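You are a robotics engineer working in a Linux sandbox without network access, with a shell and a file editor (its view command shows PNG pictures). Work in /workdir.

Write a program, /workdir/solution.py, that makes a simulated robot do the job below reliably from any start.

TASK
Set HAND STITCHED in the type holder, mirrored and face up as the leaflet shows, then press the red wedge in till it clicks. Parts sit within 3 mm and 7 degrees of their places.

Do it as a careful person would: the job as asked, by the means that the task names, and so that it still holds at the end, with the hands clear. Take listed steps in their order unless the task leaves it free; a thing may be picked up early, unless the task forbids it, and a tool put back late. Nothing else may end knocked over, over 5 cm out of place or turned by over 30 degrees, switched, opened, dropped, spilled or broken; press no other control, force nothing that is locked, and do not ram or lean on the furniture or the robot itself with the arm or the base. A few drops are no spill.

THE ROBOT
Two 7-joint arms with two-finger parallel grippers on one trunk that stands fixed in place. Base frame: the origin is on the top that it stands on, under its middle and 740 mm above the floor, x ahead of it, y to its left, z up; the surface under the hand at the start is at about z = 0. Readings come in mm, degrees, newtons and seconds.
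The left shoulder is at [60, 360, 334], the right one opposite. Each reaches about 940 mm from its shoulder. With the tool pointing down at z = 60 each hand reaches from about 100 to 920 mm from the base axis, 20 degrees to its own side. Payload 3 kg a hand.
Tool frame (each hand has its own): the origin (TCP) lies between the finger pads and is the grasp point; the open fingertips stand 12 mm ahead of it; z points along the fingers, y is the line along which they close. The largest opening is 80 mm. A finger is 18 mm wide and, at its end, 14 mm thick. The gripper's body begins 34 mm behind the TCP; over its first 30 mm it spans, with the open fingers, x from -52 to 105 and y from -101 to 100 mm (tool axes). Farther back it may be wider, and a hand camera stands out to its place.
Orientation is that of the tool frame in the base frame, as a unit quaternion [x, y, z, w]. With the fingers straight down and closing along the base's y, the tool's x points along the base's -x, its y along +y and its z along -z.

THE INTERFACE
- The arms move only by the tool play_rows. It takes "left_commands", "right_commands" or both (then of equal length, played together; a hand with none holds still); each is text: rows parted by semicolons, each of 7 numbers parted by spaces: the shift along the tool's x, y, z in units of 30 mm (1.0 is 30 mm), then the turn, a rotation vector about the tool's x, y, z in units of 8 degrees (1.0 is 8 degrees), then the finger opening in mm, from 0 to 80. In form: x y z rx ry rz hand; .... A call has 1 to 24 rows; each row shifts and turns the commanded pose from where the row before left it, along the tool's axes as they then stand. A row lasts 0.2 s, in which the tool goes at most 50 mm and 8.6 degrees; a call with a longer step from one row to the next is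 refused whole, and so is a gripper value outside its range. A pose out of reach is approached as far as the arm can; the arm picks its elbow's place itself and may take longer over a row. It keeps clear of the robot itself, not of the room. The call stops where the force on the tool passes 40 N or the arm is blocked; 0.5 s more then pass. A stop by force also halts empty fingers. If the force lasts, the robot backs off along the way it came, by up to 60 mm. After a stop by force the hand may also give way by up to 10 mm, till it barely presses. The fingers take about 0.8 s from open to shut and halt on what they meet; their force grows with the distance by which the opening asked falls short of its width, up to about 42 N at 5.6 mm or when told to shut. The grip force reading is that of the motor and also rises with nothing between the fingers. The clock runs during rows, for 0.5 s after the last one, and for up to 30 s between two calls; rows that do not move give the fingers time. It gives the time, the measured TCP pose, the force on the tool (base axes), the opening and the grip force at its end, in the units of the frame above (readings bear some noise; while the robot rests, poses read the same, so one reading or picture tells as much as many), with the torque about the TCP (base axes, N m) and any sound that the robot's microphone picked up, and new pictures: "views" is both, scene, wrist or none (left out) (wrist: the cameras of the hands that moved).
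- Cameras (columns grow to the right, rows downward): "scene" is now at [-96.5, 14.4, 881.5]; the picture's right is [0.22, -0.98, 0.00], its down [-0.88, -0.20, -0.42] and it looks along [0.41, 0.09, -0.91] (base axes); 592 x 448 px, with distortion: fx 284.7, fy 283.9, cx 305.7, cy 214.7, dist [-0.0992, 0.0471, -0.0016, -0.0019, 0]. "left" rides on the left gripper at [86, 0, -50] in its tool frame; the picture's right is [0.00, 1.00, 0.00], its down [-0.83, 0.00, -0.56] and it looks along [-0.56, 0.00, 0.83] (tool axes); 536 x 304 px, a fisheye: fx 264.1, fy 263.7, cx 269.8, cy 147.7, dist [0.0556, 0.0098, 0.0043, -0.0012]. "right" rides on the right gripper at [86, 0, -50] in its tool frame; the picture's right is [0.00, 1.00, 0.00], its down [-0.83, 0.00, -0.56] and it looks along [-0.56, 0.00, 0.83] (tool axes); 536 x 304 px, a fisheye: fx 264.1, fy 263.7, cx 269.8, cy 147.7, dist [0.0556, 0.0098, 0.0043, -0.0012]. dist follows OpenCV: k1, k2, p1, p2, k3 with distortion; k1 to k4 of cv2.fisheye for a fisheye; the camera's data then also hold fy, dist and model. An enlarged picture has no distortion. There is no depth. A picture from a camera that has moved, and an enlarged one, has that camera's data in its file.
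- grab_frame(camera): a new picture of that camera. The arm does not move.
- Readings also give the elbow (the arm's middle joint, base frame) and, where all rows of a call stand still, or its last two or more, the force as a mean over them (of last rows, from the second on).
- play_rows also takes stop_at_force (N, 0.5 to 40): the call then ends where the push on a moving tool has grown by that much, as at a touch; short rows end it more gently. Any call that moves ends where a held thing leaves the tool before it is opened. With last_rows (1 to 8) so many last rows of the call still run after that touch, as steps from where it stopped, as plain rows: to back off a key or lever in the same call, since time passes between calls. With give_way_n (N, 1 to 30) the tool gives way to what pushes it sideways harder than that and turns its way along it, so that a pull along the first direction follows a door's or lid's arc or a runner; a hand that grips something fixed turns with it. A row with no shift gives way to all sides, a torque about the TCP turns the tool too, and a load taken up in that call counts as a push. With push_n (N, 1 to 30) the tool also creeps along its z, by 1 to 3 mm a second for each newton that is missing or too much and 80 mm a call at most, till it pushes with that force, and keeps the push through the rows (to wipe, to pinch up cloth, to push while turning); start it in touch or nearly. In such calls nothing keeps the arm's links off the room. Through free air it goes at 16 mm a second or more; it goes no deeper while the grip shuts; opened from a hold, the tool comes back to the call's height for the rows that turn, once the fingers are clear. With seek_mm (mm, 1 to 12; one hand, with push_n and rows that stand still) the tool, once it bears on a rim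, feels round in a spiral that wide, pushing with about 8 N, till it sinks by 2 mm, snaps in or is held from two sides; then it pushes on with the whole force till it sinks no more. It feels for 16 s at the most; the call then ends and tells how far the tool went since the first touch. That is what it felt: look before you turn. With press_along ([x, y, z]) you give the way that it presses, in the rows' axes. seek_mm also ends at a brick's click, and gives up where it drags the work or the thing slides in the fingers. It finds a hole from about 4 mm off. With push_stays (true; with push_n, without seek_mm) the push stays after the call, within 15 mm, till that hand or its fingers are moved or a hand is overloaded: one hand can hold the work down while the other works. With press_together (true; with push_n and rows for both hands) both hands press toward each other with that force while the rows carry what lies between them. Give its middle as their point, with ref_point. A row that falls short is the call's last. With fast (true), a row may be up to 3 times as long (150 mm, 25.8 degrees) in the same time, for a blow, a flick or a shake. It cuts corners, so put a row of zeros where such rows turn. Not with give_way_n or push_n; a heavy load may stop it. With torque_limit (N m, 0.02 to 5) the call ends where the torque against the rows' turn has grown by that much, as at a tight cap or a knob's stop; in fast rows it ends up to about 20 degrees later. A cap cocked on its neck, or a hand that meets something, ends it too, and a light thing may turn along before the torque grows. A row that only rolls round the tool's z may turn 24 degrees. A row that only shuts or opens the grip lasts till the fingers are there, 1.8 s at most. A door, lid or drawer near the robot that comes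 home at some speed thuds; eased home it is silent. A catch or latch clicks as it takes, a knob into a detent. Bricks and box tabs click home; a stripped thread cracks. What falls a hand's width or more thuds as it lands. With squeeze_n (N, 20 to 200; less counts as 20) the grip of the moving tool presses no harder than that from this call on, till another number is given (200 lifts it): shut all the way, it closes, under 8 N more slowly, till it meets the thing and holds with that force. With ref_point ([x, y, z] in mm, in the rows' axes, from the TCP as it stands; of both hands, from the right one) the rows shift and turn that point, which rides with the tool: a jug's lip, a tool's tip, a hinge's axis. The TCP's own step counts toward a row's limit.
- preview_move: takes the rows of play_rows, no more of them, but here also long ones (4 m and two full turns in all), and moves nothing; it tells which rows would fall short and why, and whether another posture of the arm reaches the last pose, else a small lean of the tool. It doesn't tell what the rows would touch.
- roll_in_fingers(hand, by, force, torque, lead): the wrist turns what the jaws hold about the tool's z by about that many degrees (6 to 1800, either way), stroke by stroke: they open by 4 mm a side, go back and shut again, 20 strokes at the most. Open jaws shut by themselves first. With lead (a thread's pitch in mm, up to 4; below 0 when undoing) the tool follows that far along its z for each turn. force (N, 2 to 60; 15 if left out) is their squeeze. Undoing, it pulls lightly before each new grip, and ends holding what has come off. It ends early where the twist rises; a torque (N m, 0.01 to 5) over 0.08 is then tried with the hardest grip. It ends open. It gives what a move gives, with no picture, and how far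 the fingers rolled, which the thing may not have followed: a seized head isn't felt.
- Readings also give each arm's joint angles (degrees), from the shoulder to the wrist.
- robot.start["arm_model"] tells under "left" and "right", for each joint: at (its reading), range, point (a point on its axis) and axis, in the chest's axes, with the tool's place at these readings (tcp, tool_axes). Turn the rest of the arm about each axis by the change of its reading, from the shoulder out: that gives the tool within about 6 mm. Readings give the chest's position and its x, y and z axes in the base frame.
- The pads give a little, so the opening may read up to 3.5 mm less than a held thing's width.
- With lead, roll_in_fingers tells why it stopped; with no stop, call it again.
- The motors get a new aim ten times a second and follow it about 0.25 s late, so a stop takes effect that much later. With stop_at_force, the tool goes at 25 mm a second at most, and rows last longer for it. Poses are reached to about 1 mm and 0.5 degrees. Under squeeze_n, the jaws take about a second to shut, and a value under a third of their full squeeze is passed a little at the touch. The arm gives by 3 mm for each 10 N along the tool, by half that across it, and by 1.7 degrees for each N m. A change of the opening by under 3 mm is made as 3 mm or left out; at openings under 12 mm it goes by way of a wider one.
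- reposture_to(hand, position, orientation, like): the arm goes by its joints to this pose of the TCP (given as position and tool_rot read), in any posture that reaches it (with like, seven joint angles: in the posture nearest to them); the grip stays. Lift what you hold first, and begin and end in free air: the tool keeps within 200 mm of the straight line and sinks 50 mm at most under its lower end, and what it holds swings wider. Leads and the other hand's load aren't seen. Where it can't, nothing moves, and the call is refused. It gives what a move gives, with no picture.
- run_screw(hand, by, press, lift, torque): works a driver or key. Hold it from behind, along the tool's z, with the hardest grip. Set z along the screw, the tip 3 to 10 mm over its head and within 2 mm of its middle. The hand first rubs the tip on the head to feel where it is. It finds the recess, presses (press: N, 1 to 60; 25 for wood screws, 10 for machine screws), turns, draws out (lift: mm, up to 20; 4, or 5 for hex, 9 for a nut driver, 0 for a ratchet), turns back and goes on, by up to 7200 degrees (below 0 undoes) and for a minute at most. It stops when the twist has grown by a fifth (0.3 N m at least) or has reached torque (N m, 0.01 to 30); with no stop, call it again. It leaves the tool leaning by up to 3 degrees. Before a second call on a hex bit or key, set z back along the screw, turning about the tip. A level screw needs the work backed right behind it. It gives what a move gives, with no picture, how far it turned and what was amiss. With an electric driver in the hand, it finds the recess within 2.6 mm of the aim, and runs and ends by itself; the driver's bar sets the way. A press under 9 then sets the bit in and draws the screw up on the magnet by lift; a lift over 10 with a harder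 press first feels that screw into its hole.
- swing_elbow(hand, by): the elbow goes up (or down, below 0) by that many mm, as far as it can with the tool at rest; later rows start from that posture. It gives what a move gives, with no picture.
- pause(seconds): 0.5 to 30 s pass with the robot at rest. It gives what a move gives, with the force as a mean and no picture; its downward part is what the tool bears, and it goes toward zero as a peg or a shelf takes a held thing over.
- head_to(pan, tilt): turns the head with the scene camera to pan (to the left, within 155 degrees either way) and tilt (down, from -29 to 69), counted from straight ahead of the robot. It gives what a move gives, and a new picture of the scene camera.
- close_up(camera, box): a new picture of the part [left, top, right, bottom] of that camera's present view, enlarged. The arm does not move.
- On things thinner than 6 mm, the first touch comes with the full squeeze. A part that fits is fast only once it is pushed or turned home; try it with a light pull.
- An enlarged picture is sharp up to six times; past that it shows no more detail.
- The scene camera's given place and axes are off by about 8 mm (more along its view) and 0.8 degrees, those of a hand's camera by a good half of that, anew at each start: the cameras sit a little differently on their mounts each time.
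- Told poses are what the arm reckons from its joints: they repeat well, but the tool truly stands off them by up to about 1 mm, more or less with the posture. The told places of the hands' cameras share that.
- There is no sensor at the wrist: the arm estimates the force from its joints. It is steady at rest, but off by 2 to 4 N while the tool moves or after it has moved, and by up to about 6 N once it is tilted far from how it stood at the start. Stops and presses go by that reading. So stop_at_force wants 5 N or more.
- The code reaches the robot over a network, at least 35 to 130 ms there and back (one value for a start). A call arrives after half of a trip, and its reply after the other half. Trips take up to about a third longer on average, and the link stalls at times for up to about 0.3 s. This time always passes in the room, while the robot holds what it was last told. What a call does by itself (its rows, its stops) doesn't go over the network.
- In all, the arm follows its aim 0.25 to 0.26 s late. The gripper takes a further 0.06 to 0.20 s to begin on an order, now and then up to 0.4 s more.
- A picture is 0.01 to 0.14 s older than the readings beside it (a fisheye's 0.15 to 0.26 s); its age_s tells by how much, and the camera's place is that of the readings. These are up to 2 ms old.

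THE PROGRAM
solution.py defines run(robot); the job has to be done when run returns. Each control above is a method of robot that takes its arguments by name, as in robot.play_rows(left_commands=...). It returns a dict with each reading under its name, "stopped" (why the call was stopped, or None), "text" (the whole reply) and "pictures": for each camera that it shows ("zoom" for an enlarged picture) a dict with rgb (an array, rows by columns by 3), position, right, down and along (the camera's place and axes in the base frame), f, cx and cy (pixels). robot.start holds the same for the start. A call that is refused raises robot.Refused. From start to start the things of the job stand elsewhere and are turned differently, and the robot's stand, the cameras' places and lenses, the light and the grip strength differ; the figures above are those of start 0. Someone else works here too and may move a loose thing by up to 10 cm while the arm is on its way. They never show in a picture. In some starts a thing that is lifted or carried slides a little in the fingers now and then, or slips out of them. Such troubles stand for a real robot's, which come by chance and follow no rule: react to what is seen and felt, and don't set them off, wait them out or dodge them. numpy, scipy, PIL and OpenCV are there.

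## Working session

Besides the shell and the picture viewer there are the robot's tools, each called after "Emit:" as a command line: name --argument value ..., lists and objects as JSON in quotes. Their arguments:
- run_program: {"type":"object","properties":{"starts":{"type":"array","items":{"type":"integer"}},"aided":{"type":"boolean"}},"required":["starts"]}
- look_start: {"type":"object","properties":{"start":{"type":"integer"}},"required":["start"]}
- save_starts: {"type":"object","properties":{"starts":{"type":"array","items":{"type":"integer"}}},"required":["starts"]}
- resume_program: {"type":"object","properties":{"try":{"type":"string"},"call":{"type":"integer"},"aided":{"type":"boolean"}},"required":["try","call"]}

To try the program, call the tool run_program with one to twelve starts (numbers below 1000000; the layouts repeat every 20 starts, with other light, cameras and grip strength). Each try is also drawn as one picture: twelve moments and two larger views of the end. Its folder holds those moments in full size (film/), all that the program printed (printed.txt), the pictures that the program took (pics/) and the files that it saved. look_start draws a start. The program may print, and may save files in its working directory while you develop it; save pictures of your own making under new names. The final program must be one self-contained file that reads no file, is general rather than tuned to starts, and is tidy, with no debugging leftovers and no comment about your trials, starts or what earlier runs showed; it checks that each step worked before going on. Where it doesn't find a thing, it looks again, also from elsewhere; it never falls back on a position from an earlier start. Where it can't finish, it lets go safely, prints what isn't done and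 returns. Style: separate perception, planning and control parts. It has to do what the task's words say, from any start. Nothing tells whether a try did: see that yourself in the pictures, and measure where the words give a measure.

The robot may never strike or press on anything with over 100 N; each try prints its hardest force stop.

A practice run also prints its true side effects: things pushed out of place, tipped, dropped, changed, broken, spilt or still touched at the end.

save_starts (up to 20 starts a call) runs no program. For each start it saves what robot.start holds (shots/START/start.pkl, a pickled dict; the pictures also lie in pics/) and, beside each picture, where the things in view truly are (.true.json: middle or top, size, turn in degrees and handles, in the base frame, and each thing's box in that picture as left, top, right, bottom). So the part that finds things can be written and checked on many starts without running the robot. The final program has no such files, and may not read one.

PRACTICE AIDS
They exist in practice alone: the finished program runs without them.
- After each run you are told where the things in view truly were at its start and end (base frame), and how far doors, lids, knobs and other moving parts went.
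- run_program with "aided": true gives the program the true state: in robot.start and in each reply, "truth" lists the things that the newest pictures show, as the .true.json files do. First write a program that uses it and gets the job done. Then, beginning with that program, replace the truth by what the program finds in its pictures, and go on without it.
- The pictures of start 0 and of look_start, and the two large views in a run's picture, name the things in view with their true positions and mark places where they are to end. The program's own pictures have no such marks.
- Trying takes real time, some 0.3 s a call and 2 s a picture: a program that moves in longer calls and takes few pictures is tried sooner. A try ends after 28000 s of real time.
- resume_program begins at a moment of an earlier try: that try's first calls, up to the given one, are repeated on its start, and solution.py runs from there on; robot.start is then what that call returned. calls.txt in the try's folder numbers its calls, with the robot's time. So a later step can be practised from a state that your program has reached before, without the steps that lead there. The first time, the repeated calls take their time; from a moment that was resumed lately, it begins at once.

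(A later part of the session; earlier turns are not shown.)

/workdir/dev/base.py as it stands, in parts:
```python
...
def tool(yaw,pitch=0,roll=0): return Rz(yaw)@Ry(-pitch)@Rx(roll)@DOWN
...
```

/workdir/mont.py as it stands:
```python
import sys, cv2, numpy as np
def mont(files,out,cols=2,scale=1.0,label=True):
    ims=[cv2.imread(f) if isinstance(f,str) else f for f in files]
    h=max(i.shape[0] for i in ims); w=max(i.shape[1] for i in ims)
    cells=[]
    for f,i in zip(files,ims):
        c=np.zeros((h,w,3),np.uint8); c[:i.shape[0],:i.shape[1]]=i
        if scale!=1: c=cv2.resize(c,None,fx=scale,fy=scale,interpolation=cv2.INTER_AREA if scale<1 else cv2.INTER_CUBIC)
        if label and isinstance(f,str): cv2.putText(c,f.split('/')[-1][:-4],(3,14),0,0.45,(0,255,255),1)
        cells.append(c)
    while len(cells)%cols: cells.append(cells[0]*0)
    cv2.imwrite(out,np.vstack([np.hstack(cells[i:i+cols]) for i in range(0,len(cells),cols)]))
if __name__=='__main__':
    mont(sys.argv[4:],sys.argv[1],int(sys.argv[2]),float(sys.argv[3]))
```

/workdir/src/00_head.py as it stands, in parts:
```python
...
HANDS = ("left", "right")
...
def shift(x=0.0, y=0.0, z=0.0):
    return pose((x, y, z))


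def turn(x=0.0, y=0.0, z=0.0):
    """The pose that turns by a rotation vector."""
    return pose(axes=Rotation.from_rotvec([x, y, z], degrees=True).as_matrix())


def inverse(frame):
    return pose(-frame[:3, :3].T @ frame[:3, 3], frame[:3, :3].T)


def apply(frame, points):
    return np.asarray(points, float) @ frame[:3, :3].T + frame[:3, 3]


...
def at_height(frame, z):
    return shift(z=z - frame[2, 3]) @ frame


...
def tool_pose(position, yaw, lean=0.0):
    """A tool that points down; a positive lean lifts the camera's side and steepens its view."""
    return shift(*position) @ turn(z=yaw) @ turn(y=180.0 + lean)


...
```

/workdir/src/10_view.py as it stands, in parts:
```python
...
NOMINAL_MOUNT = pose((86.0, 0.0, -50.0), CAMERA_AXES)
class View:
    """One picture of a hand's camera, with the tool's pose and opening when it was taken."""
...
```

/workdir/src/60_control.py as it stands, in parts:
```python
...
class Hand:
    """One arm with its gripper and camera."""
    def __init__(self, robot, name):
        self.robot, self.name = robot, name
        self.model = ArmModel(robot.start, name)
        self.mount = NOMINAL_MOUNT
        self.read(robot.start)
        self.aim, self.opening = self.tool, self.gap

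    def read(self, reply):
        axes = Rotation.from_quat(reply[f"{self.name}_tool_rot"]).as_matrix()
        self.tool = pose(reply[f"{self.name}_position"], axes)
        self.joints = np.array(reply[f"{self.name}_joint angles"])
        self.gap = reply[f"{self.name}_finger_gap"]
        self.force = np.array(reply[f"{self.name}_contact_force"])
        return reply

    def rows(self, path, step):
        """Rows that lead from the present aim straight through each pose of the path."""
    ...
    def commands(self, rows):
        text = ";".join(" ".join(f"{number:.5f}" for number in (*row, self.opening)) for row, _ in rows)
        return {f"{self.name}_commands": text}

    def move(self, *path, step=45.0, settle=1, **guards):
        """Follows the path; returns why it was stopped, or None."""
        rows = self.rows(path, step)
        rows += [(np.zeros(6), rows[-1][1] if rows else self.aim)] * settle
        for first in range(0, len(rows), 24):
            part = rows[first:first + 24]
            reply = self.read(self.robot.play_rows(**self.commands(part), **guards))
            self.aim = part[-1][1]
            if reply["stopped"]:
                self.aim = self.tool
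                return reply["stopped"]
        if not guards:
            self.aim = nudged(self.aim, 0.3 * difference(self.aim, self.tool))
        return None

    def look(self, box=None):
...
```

```bash
cd /workdir && sed -i 's/self.aim, self.opening = self.tool, self.gap/self.aim, self.opening = self.tool, 80.0/' src/60_control.py && cat > dev/ld.py <<'E'
import glob,pickle,sys,time
for f in sorted(glob.glob('/workdir/src/*.py')):
    exec(compile(open(f).read(),f,'exec'))
sys.path.insert(0,'/workdir')
from mont import mont
np.set_printoptions(precision=2,suppress=True,linewidth=200)
def mkview(d):
    v=View.__new__(View); v.__dict__.update(d); return v
def load(path):
    log,T=pickle.load(open(path,'rb'))
    return [(t,h,mkview(d)) for t,h,d in log],T
def bgr(v): return np.ascontiguousarray(v.rgb[...,::-1])
E
python3 - <<'E'
exec(open('dev/ld.py').read())
a=[];b=[]
for s in (1,12,16,17,18):
    L,T=load(f'runs/008_start{s}/log.pkl')
    a+=[bgr(v) for t,h,v in L if t=='wide']
    b+=[bgr(v) for t,h,v in L if t=='tray']
mont(a,'v.png',3,1); mont(b,'v2.png',4,0.8)
E
```

```text
(no output)
```

View /workdir/v.png

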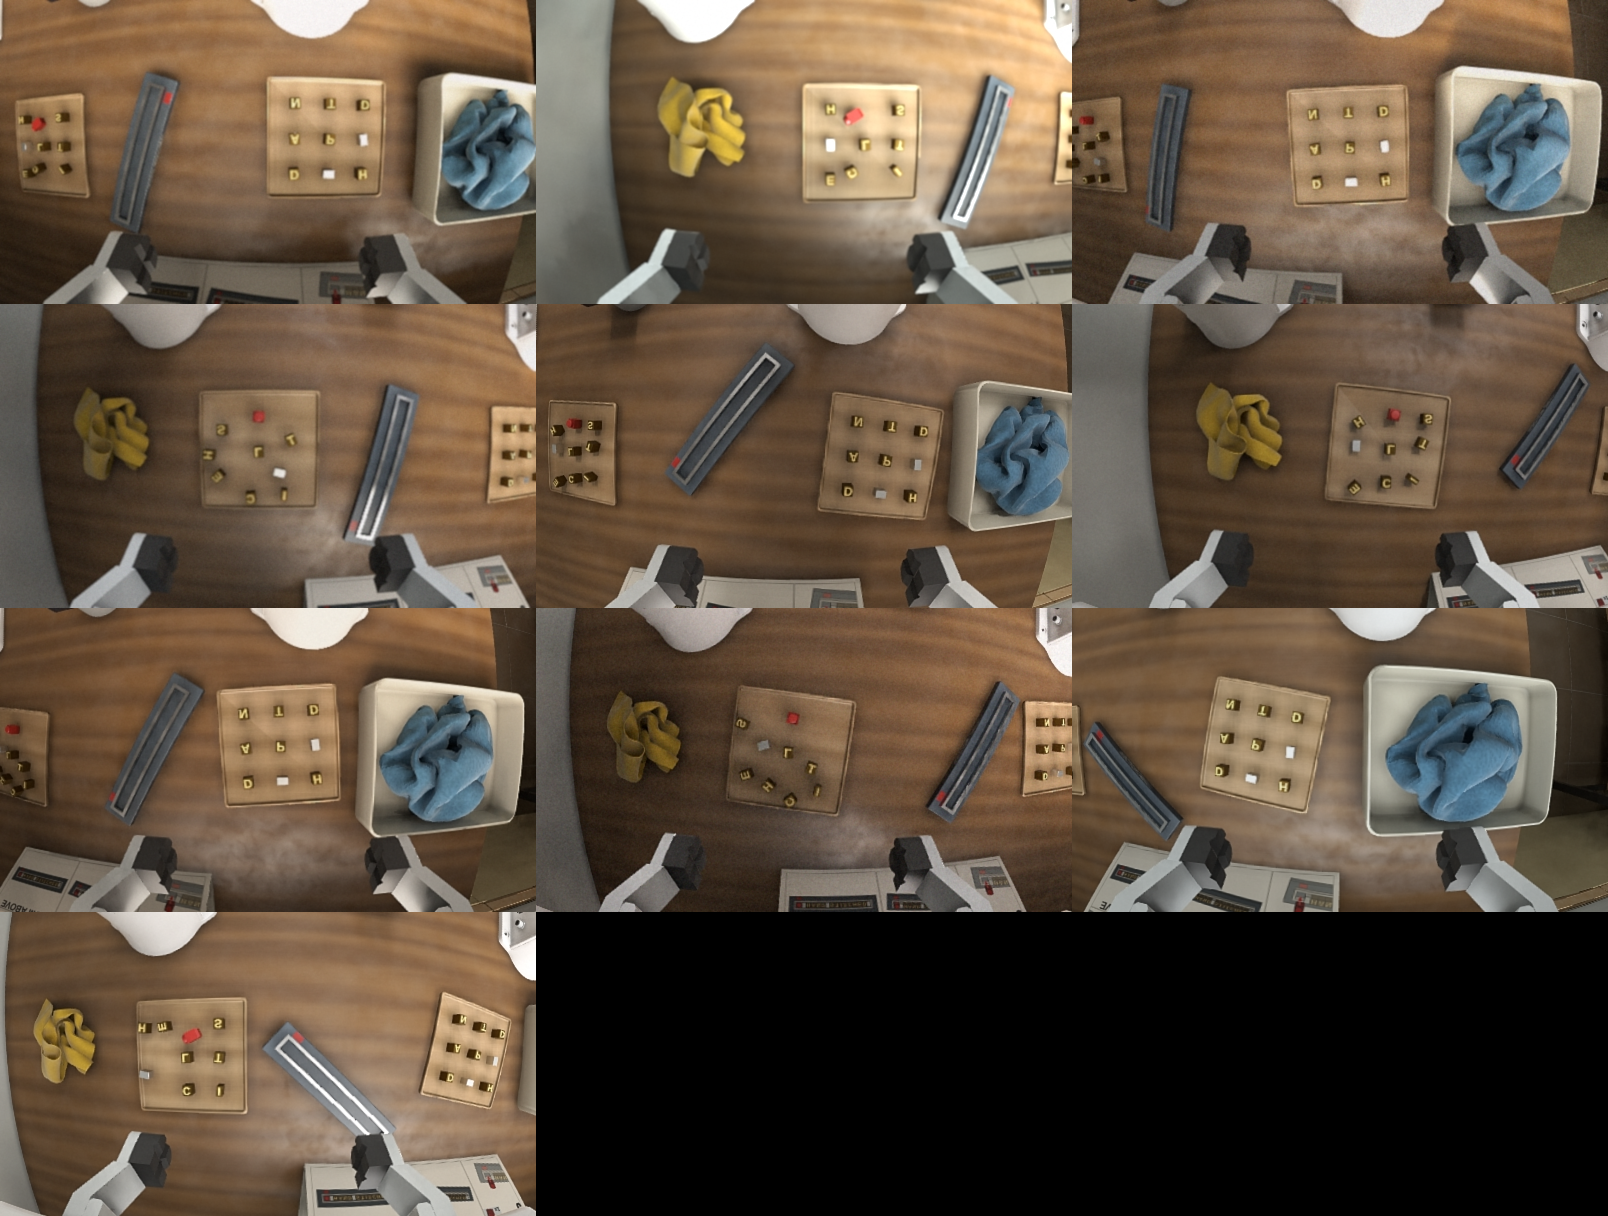

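View /workdir/v2.png

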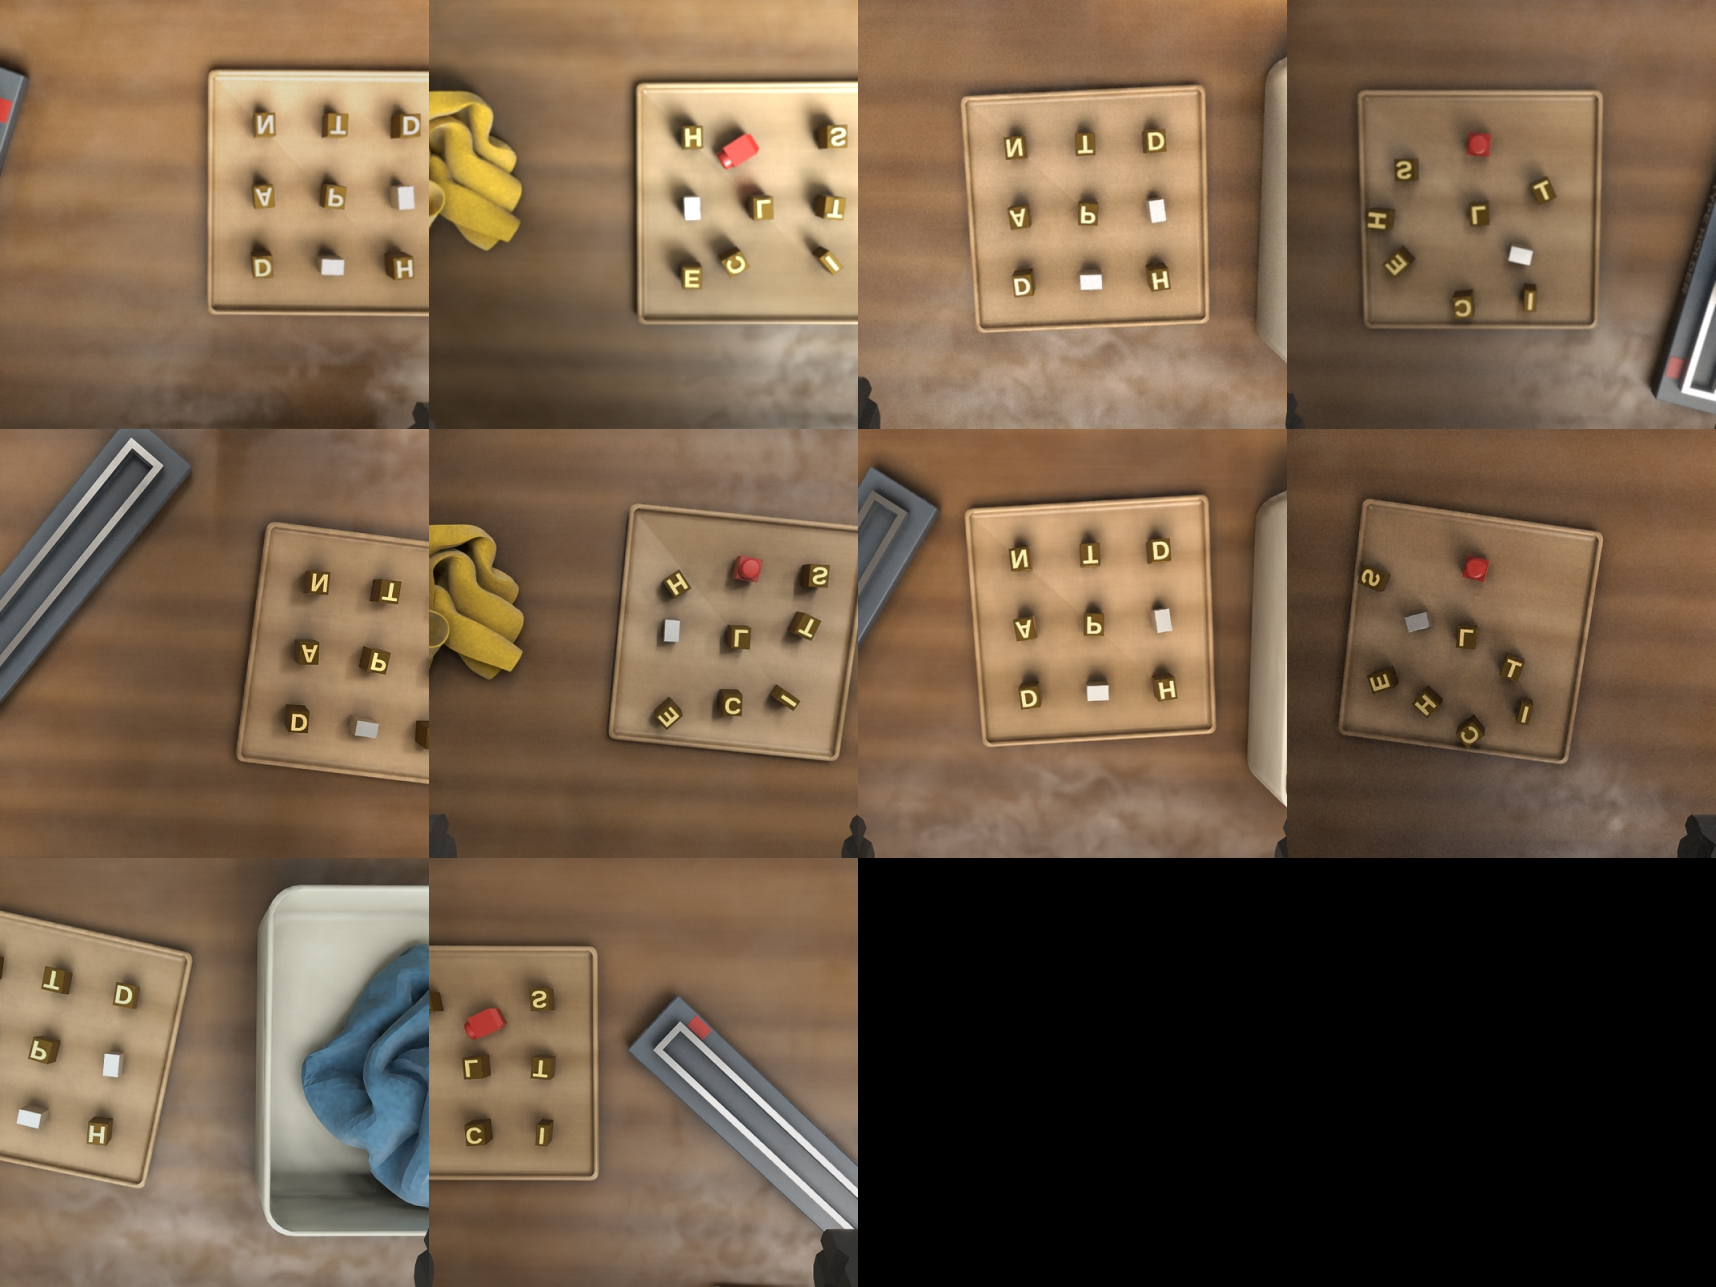

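```bash
cd /workdir
cat > dev/util.py <<'E'
import pickle
np.set_printoptions(precision=1,suppress=True,linewidth=200)
def over(P,yaw,lean,dist):
    T=tool_pose((0,0,0),yaw,lean); return shift(*(np.array(P)-apply(T@NOMINAL_MOUNT,[0,0,dist])))@T
def cb(n,cx=270,cy=148): return [cx-n//2,cy-n//2,cx+n//2,cy+n//2]
OUT=open('out.txt','w')
def P(*a): print(*a,file=OUT,flush=True)
PARK={'left':tool_pose((400,400,520),0),'right':tool_pose((400,-330,520),0)}
E
cat > dev/e6.py <<'E'
def run(robot):
    H={h:Hand(robot,h) for h in HANDS}; log=[]
    def rec(tag,h,box=None):
        v=H[h].look(box); log.append((tag,h,dict(v.__dict__))); return v
    for h in HANDS: H[h].move(at_height(H[h].tool,400),PARK[h])
    a=H['right']; a.opening=24
    a.move(tool_pose((350,100,250),0))
    for yaw,leans in ((90,(-25,-35,-45)),(-90,(55,65,75))):
        a.move(tool_pose((330,170,150),0 if yaw<0 else 90,0)); a.move(tool_pose((330,170,150),yaw,0))
        for l in leans:
            a.move(tool_pose((330,170,110),yaw,l),tool_pose((330,170,60),yaw,l),step=20,settle=3)
            s=a.move(tool_pose((330,170,5),yaw,l),step=5,settle=0,stop_at_force=6)
            P(l,a.tool[:3,3],a.joints,s); a.move(tool_pose((330,170,110),yaw,l))
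    a.move(tool_pose((350,100,250),0),PARK['right'])
    a=H['left']; a.opening=28
    a.move(tool_pose((300,0,250),-88),over((245,-205,20),-88,0,130),settle=2); rec('w','left',cb(100))
    a.move(tool_pose((245,-205,70),-88),settle=2); a.move(tool_pose((245,-205,28),-88),step=15,settle=2)
    a.opening=0; a.move(settle=6); P('gap',a.gap)
    a.move(tool_pose((245,-205,80),-88),step=20); rec('w','left',[205,174,335,304])
    F=shift(320.5,-7.8,0)@turn(z=-0.77); S=lambda x,z: F@tool_pose((x,0,z),0)
    a.move(S(98.5,80),step=30); a.move(S(98.5,53),step=10,settle=2); rec('w','left',[170,104,370,304])
    for z in (49,46,44,42,41,40,39,38,37,36,35,34):
        r=robot.play_rows(**a.commands(a.rows([S(98.5,z)],2)+[(np.zeros(6),None)]*3)); a.read(r); a.aim=S(98.5,z)
        P(z,apply(inverse(F),a.tool[:3,3]),a.force,a.gap,r['stopped'],[l for l in r['text'].split('\n') if not l.startswith(('left','right','chest','head','t:'))])
    rec('w','left',[205,174,335,304])
    a.move(S(98.5,39)); a.opening=28; a.move(settle=4); a.move(S(98.5,80),settle=2);  rec('w','left',[170,104,370,304])
    a.opening=0; a.move(S(98.5,60),settle=4)
    for z in (57,55,53,51,49,47,46):
        r=robot.play_rows(**a.commands(a.rows([S(98.5,z)],2)+[(np.zeros(6),None)]*3)); a.read(r); a.aim=S(98.5,z)
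        P(z,apply(inverse(F),a.tool[:3,3]),a.force,a.gap,r['stopped'],[l for l in r['text'].split('\n') if not l.startswith(('left','right','chest','head','t:'))])
    a.move(S(98.5,90),settle=2);  rec('w','left',[170,104,370,304]); P([t for t in robot.grab_frame(camera='left')['truth'] if 'wedge' in t['name']])
    pickle.dump((log,[]),open('log.pkl','wb'))
E
cat src/00_head.py src/10_view.py src/40_arm.py src/60_control.py dev/util.py dev/e6.py > solution.py
```

```text
(no output)
```

Emit:
run_program --starts '[0]' --aided true

```text
start 0: the program crashed; ended at 73 s after 39 calls; force stops 7, the hardest at 68 N; side effects: none; picture: runs/009_start0/film.png
truly, at the start (base frame, mm): type holder middle [320.0, -8.0, 13.0], turned -1.0 degrees; spacer block middle [295.0, -255.0, 15.0], turned -87.0 degrees; letter d type middle [230.0, 363.0, 17.0], turned -84.0 degrees; letter e type middle [345.0, -255.0, 17.0], turned -90.0 degrees; letter h type middle [245.0, -255.0, 17.0], turned 92.0 degrees; letter c type middle [326.0, -219.0, 17.0], turned -61.0 degrees; letter t type middle [295.0, -155.0, 17.0], turned -95.0 degrees; letter i type middle [345.0, -155.0, 17.0], turned -96.0 degrees; letter t type middle [233.0, 313.0, 17.0], turned -86.0 degrees; letter s type middle [245.0, -155.0, 17.0], turned -88.0 degrees; spacer block middle [279.0, 367.0, 15.0], turned -80.0 degrees; letter d type middle [337.0, 271.0, 17.0], turned -82.0 degrees; letter n type middle [237.0, 263.0, 17.0], turned 97.0 degrees; letter a type middle [287.0, 267.0, 17.0], turned -80.0 degrees; letter h type middle [329.0, 370.0, 17.0], turned -80.0 degrees; spacer block middle [333.0, 321.0, 15.0], turned 3.0 degrees
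truly, at the end (base frame, mm): type holder middle [320.0, -8.0, 13.0], turned -1.0 degrees; spacer block middle [295.0, -255.0, 15.0], turned -87.0 degrees; letter d type middle [230.0, 363.0, 17.0], turned -84.0 degrees; letter e type middle [345.0, -255.0, 17.0], turned -90.0 degrees; letter h type middle [245.0, -255.0, 17.0], turned 92.0 degrees; letter c type middle [326.0, -219.0, 17.0], turned -61.0 degrees; letter t type middle [295.0, -155.0, 17.0], turned -95.0 degrees; letter i type middle [345.0, -155.0, 17.0], turned -96.0 degrees; letter t type middle [233.0, 313.0, 17.0], turned -86.0 degrees; letter s type middle [245.0, -155.0, 17.0], turned -88.0 degrees; spacer block middle [279.0, 367.0, 15.0], turned -80.0 degrees; letter d type middle [337.0, 271.0, 17.0], turned -82.0 degrees; letter n type middle [237.0, 263.0, 17.0], turned 97.0 degrees; letter a type middle [287.0, 267.0, 17.0], turned -80.0 degrees; letter h type middle [329.0, 370.0, 17.0], turned -80.0 degrees; spacer block middle [333.0, 321.0, 15.0], turned 3.0 degrees
Traceback (most recent call last):
  File "solution.py", line 317, in run
    r=robot.play_rows(**a.commands(a.rows([S(98.5,z)],2)+[(np.zeros(6),None)]*3)); a.read(r); a.aim=S(98.5,z)
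Refused: commands must be text of numbers, spaces and semicolons
```

```bash
cd /workdir; d=$(ls -d runs/* | tail -1); cut -c1-230 $d/out.txt; python3 mont.py v.png 3 1 $d/pics/*zoom.png
```

```text
-25 [330.4 170.7  14.8] [ 33.3  44.5  19.9 122.4 -46.4  -4.6   2.4] stopped in row 12 (right hand): the force on the tool changed by as much as was asked; the commanded pose now lies on the row's line, as far along as the tool got
-35 [329.4 169.7  15. ] [ 36.   46.6  15.9 125.3 -38.5 -20.4  -5.9] stopped in row 11 (right hand): the force on the tool passed its limit at 40 N (the readings are from after the stop); the commanded pose is now the measured one
-45 [330.2 170.2  32.8] [ 31.4  49.3  19.2 127.2 -37.2 -31.6 -11.7] stopped in row 7 (right hand): the force on the tool changed by as much as was asked; the commanded pose now lies on the row's line, as far along as the tool got
55 [330.  170.   37.4] [ -14.3   87.1   60.4  113.4 -149.4   11.4 -124.6] stopped in row 7 (right hand): the arm was blocked; the commanded pose is now the measured one
65 [331.9 169.9  77.9] [ -20.7   95.1   65.5  115.2 -159.9    9.4 -122.6] stopped in row 2 (right hand): the arm was blocked (forearm on something outside); the commanded pose is now the measured one
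75 [331.6 169.3 102.8] [ -23.4   99.1   68.   115.9 -164.1    7.4 -122.4] None
gap 0.0
```

View /workdir/v.png

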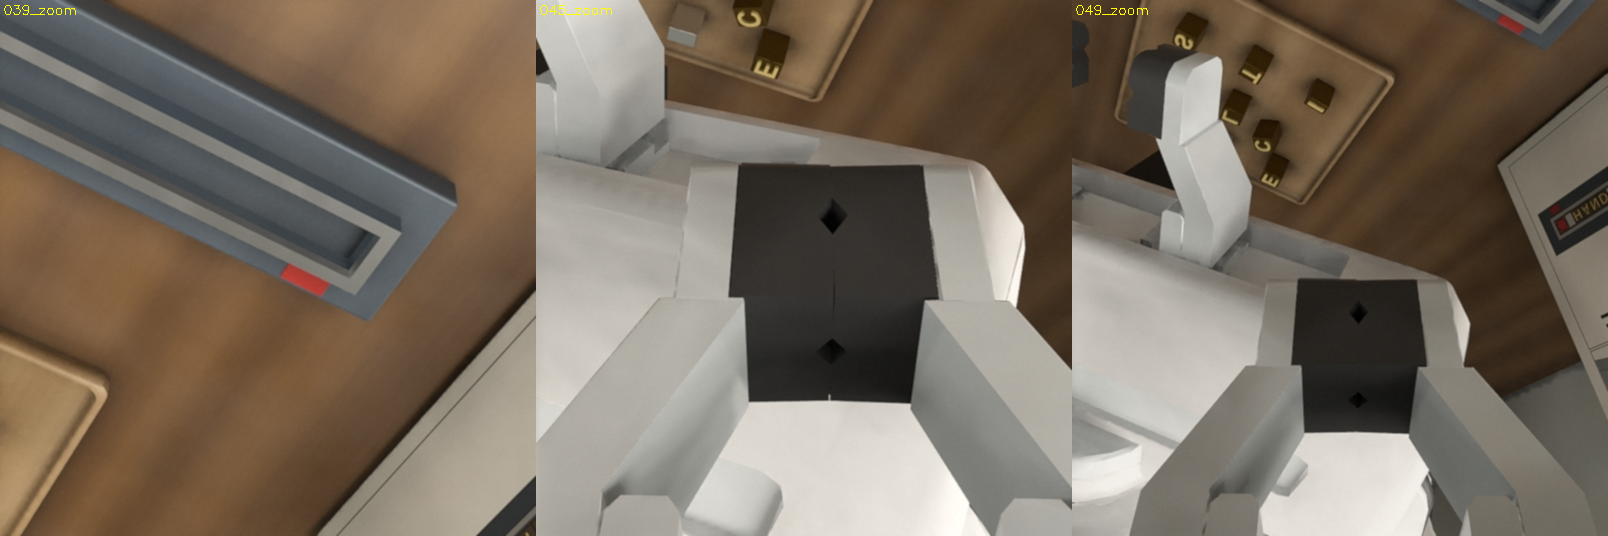

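```bash
cd /workdir
python3 - <<'E'
s=open('dev/e6.py').read()
a=s.index("    a=H['right']"); b=s.index("    a=H['left']")
s=s[:a]+s[b:]
s=s.replace("a.commands(a.rows([S(98.5,z)],2)+[(np.zeros(6),None)]*3)","a.commands(a.rows([S(98.5,z)],2.5)+[(np.zeros(6),None)]*3)")
open('dev/e6.py','w').write(s)
E
sed -i 's/for first in range(0, len(rows), 24):/for first in range(0, len(rows), 24):/' src/60_control.py
cat src/00_head.py src/10_view.py src/40_arm.py src/60_control.py dev/util.py dev/e6.py > solution.py; tail -3 runs/009_start0/calls.txt
```

```text
36 71.0 s play_rows
37 72.3 s play_rows
38 72.4 s close_up
```

Emit:
run_program --starts '[0]' --aided true

```text
start 0: the program ran to its end; ended at 55 s after 40 calls; force stops 0; side effects: none; picture: runs/010_start0/film.png
truly, at the start (base frame, mm): type holder middle [320.0, -8.0, 13.0], turned -1.0 degrees; spacer block middle [295.0, -255.0, 15.0], turned -87.0 degrees; letter d type middle [230.0, 363.0, 17.0], turned -84.0 degrees; letter e type middle [345.0, -255.0, 17.0], turned -90.0 degrees; letter h type middle [245.0, -255.0, 17.0], turned 92.0 degrees; letter c type middle [326.0, -219.0, 17.0], turned -61.0 degrees; letter t type middle [295.0, -155.0, 17.0], turned -95.0 degrees; letter i type middle [345.0, -155.0, 17.0], turned -96.0 degrees; letter t type middle [233.0, 313.0, 17.0], turned -86.0 degrees; letter s type middle [245.0, -155.0, 17.0], turned -88.0 degrees; spacer block middle [279.0, 367.0, 15.0], turned -80.0 degrees; letter d type middle [337.0, 271.0, 17.0], turned -82.0 degrees; letter n type middle [237.0, 263.0, 17.0], turned 97.0 degrees; letter a type middle [287.0, 267.0, 17.0], turned -80.0 degrees; letter h type middle [329.0, 370.0, 17.0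], turned -80.0 degrees; spacer block middle [333.0, 321.0, 15.0], turned 3.0 degrees
truly, at the end (base frame, mm): type holder middle [320.0, -8.0, 13.0], turned -1.0 degrees; spacer block middle [295.0, -255.0, 15.0], turned -87.0 degrees; letter d type middle [230.0, 363.0, 17.0], turned -84.0 degrees; letter e type middle [345.0, -255.0, 17.0], turned -90.0 degrees; letter h type middle [245.0, -255.0, 17.0], turned 92.0 degrees; letter c type middle [326.0, -219.0, 17.0], turned -61.0 degrees; letter t type middle [295.0, -155.0, 17.0], turned -95.0 degrees; letter i type middle [345.0, -155.0, 17.0], turned -96.0 degrees; letter t type middle [233.0, 313.0, 17.0], turned -86.0 degrees; letter s type middle [245.0, -155.0, 17.0], turned -88.0 degrees; spacer block middle [279.0, 367.0, 15.0], turned -80.0 degrees; letter d type middle [337.0, 271.0, 17.0], turned -82.0 degrees; letter n type middle [237.0, 263.0, 17.0], turned 97.0 degrees; letter a type middle [287.0, 267.0, 17.0], turned -80.0 degrees; letter h type middle [329.0, 370.0, 17.0], turned -80.0 degrees; spacer block middle [333.0, 321.0, 15.0], turned 3.0 degrees
```

```bash
cd /workdir; d=$(ls -d runs/* | tail -1); cut -c1-230 $d/out.txt; python3 mont.py v.png 3 1 $d/pics/*zoom.png
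```

```text
gap 15.2
49 [98.7  0.2 49.2] [ 0.3 -0.8  0.7] 15.2 None []
46 [98.8  0.2 46.6] [-0.7  0.   0.6] 15.2 None []
44 [98.7  0.2 44. ] [ 0.5 -0.1  0.3] 15.2 None []
42 [99.7 -0.2 42.3] [ 2.9 -1.4 -1.1] 15.2 None []
41 [99.6 -0.2 41.9] [ 3.3 -2.5 -0.6] 15.2 None []
40 [99.3 -0.3 40.7] [ 2.9 -1.4 -0.3] 15.0 None []
39 [99.4 -0.1 40.1] [ 2.5 -1.2  1.2] 15.0 None []
38 [99.5 -0.1 40.1] [ 1.8 -0.4  3.7] 15.0 None []
37 [99.6 -0.2 40. ] [1.  0.1 6.2] 15.0 None []
36 [99.6 -0.4 39.9] [0.2 0.7 8.8] 15.0 None []
35 [99.9 -0.3 39. ] [1.8 1.3 9.2] 15.0 None ['heard: snap']
34 [100.   -0.3  38.9] [ 0.5  1.7 11.9] 15.2 None []
57 [98.1 -0.2 57.5] [ 1.6  0.8 -0.3] 0.0 None []
55 [98.3 -0.3 56.4] [0.2 0.8 3. ] 0.0 None []
53 [98.3 -0.3 56.3] [-1.4  2.7  8.4] 0.0 None []
51 [98.4 -0.2 56.3] [-2.7  4.8 13.3] 0.0 None []
49 [98.6 -0.1 56.3] [-3.9  5.9 17.9] 0.0 None []
47 [98.8 -0.2 56.3] [-4.   7.2 22.6] 0.0 None []
46 [98.8 -0.3 56.3] [-4.8  7.3 24.9] 0.0 None []
[]
```

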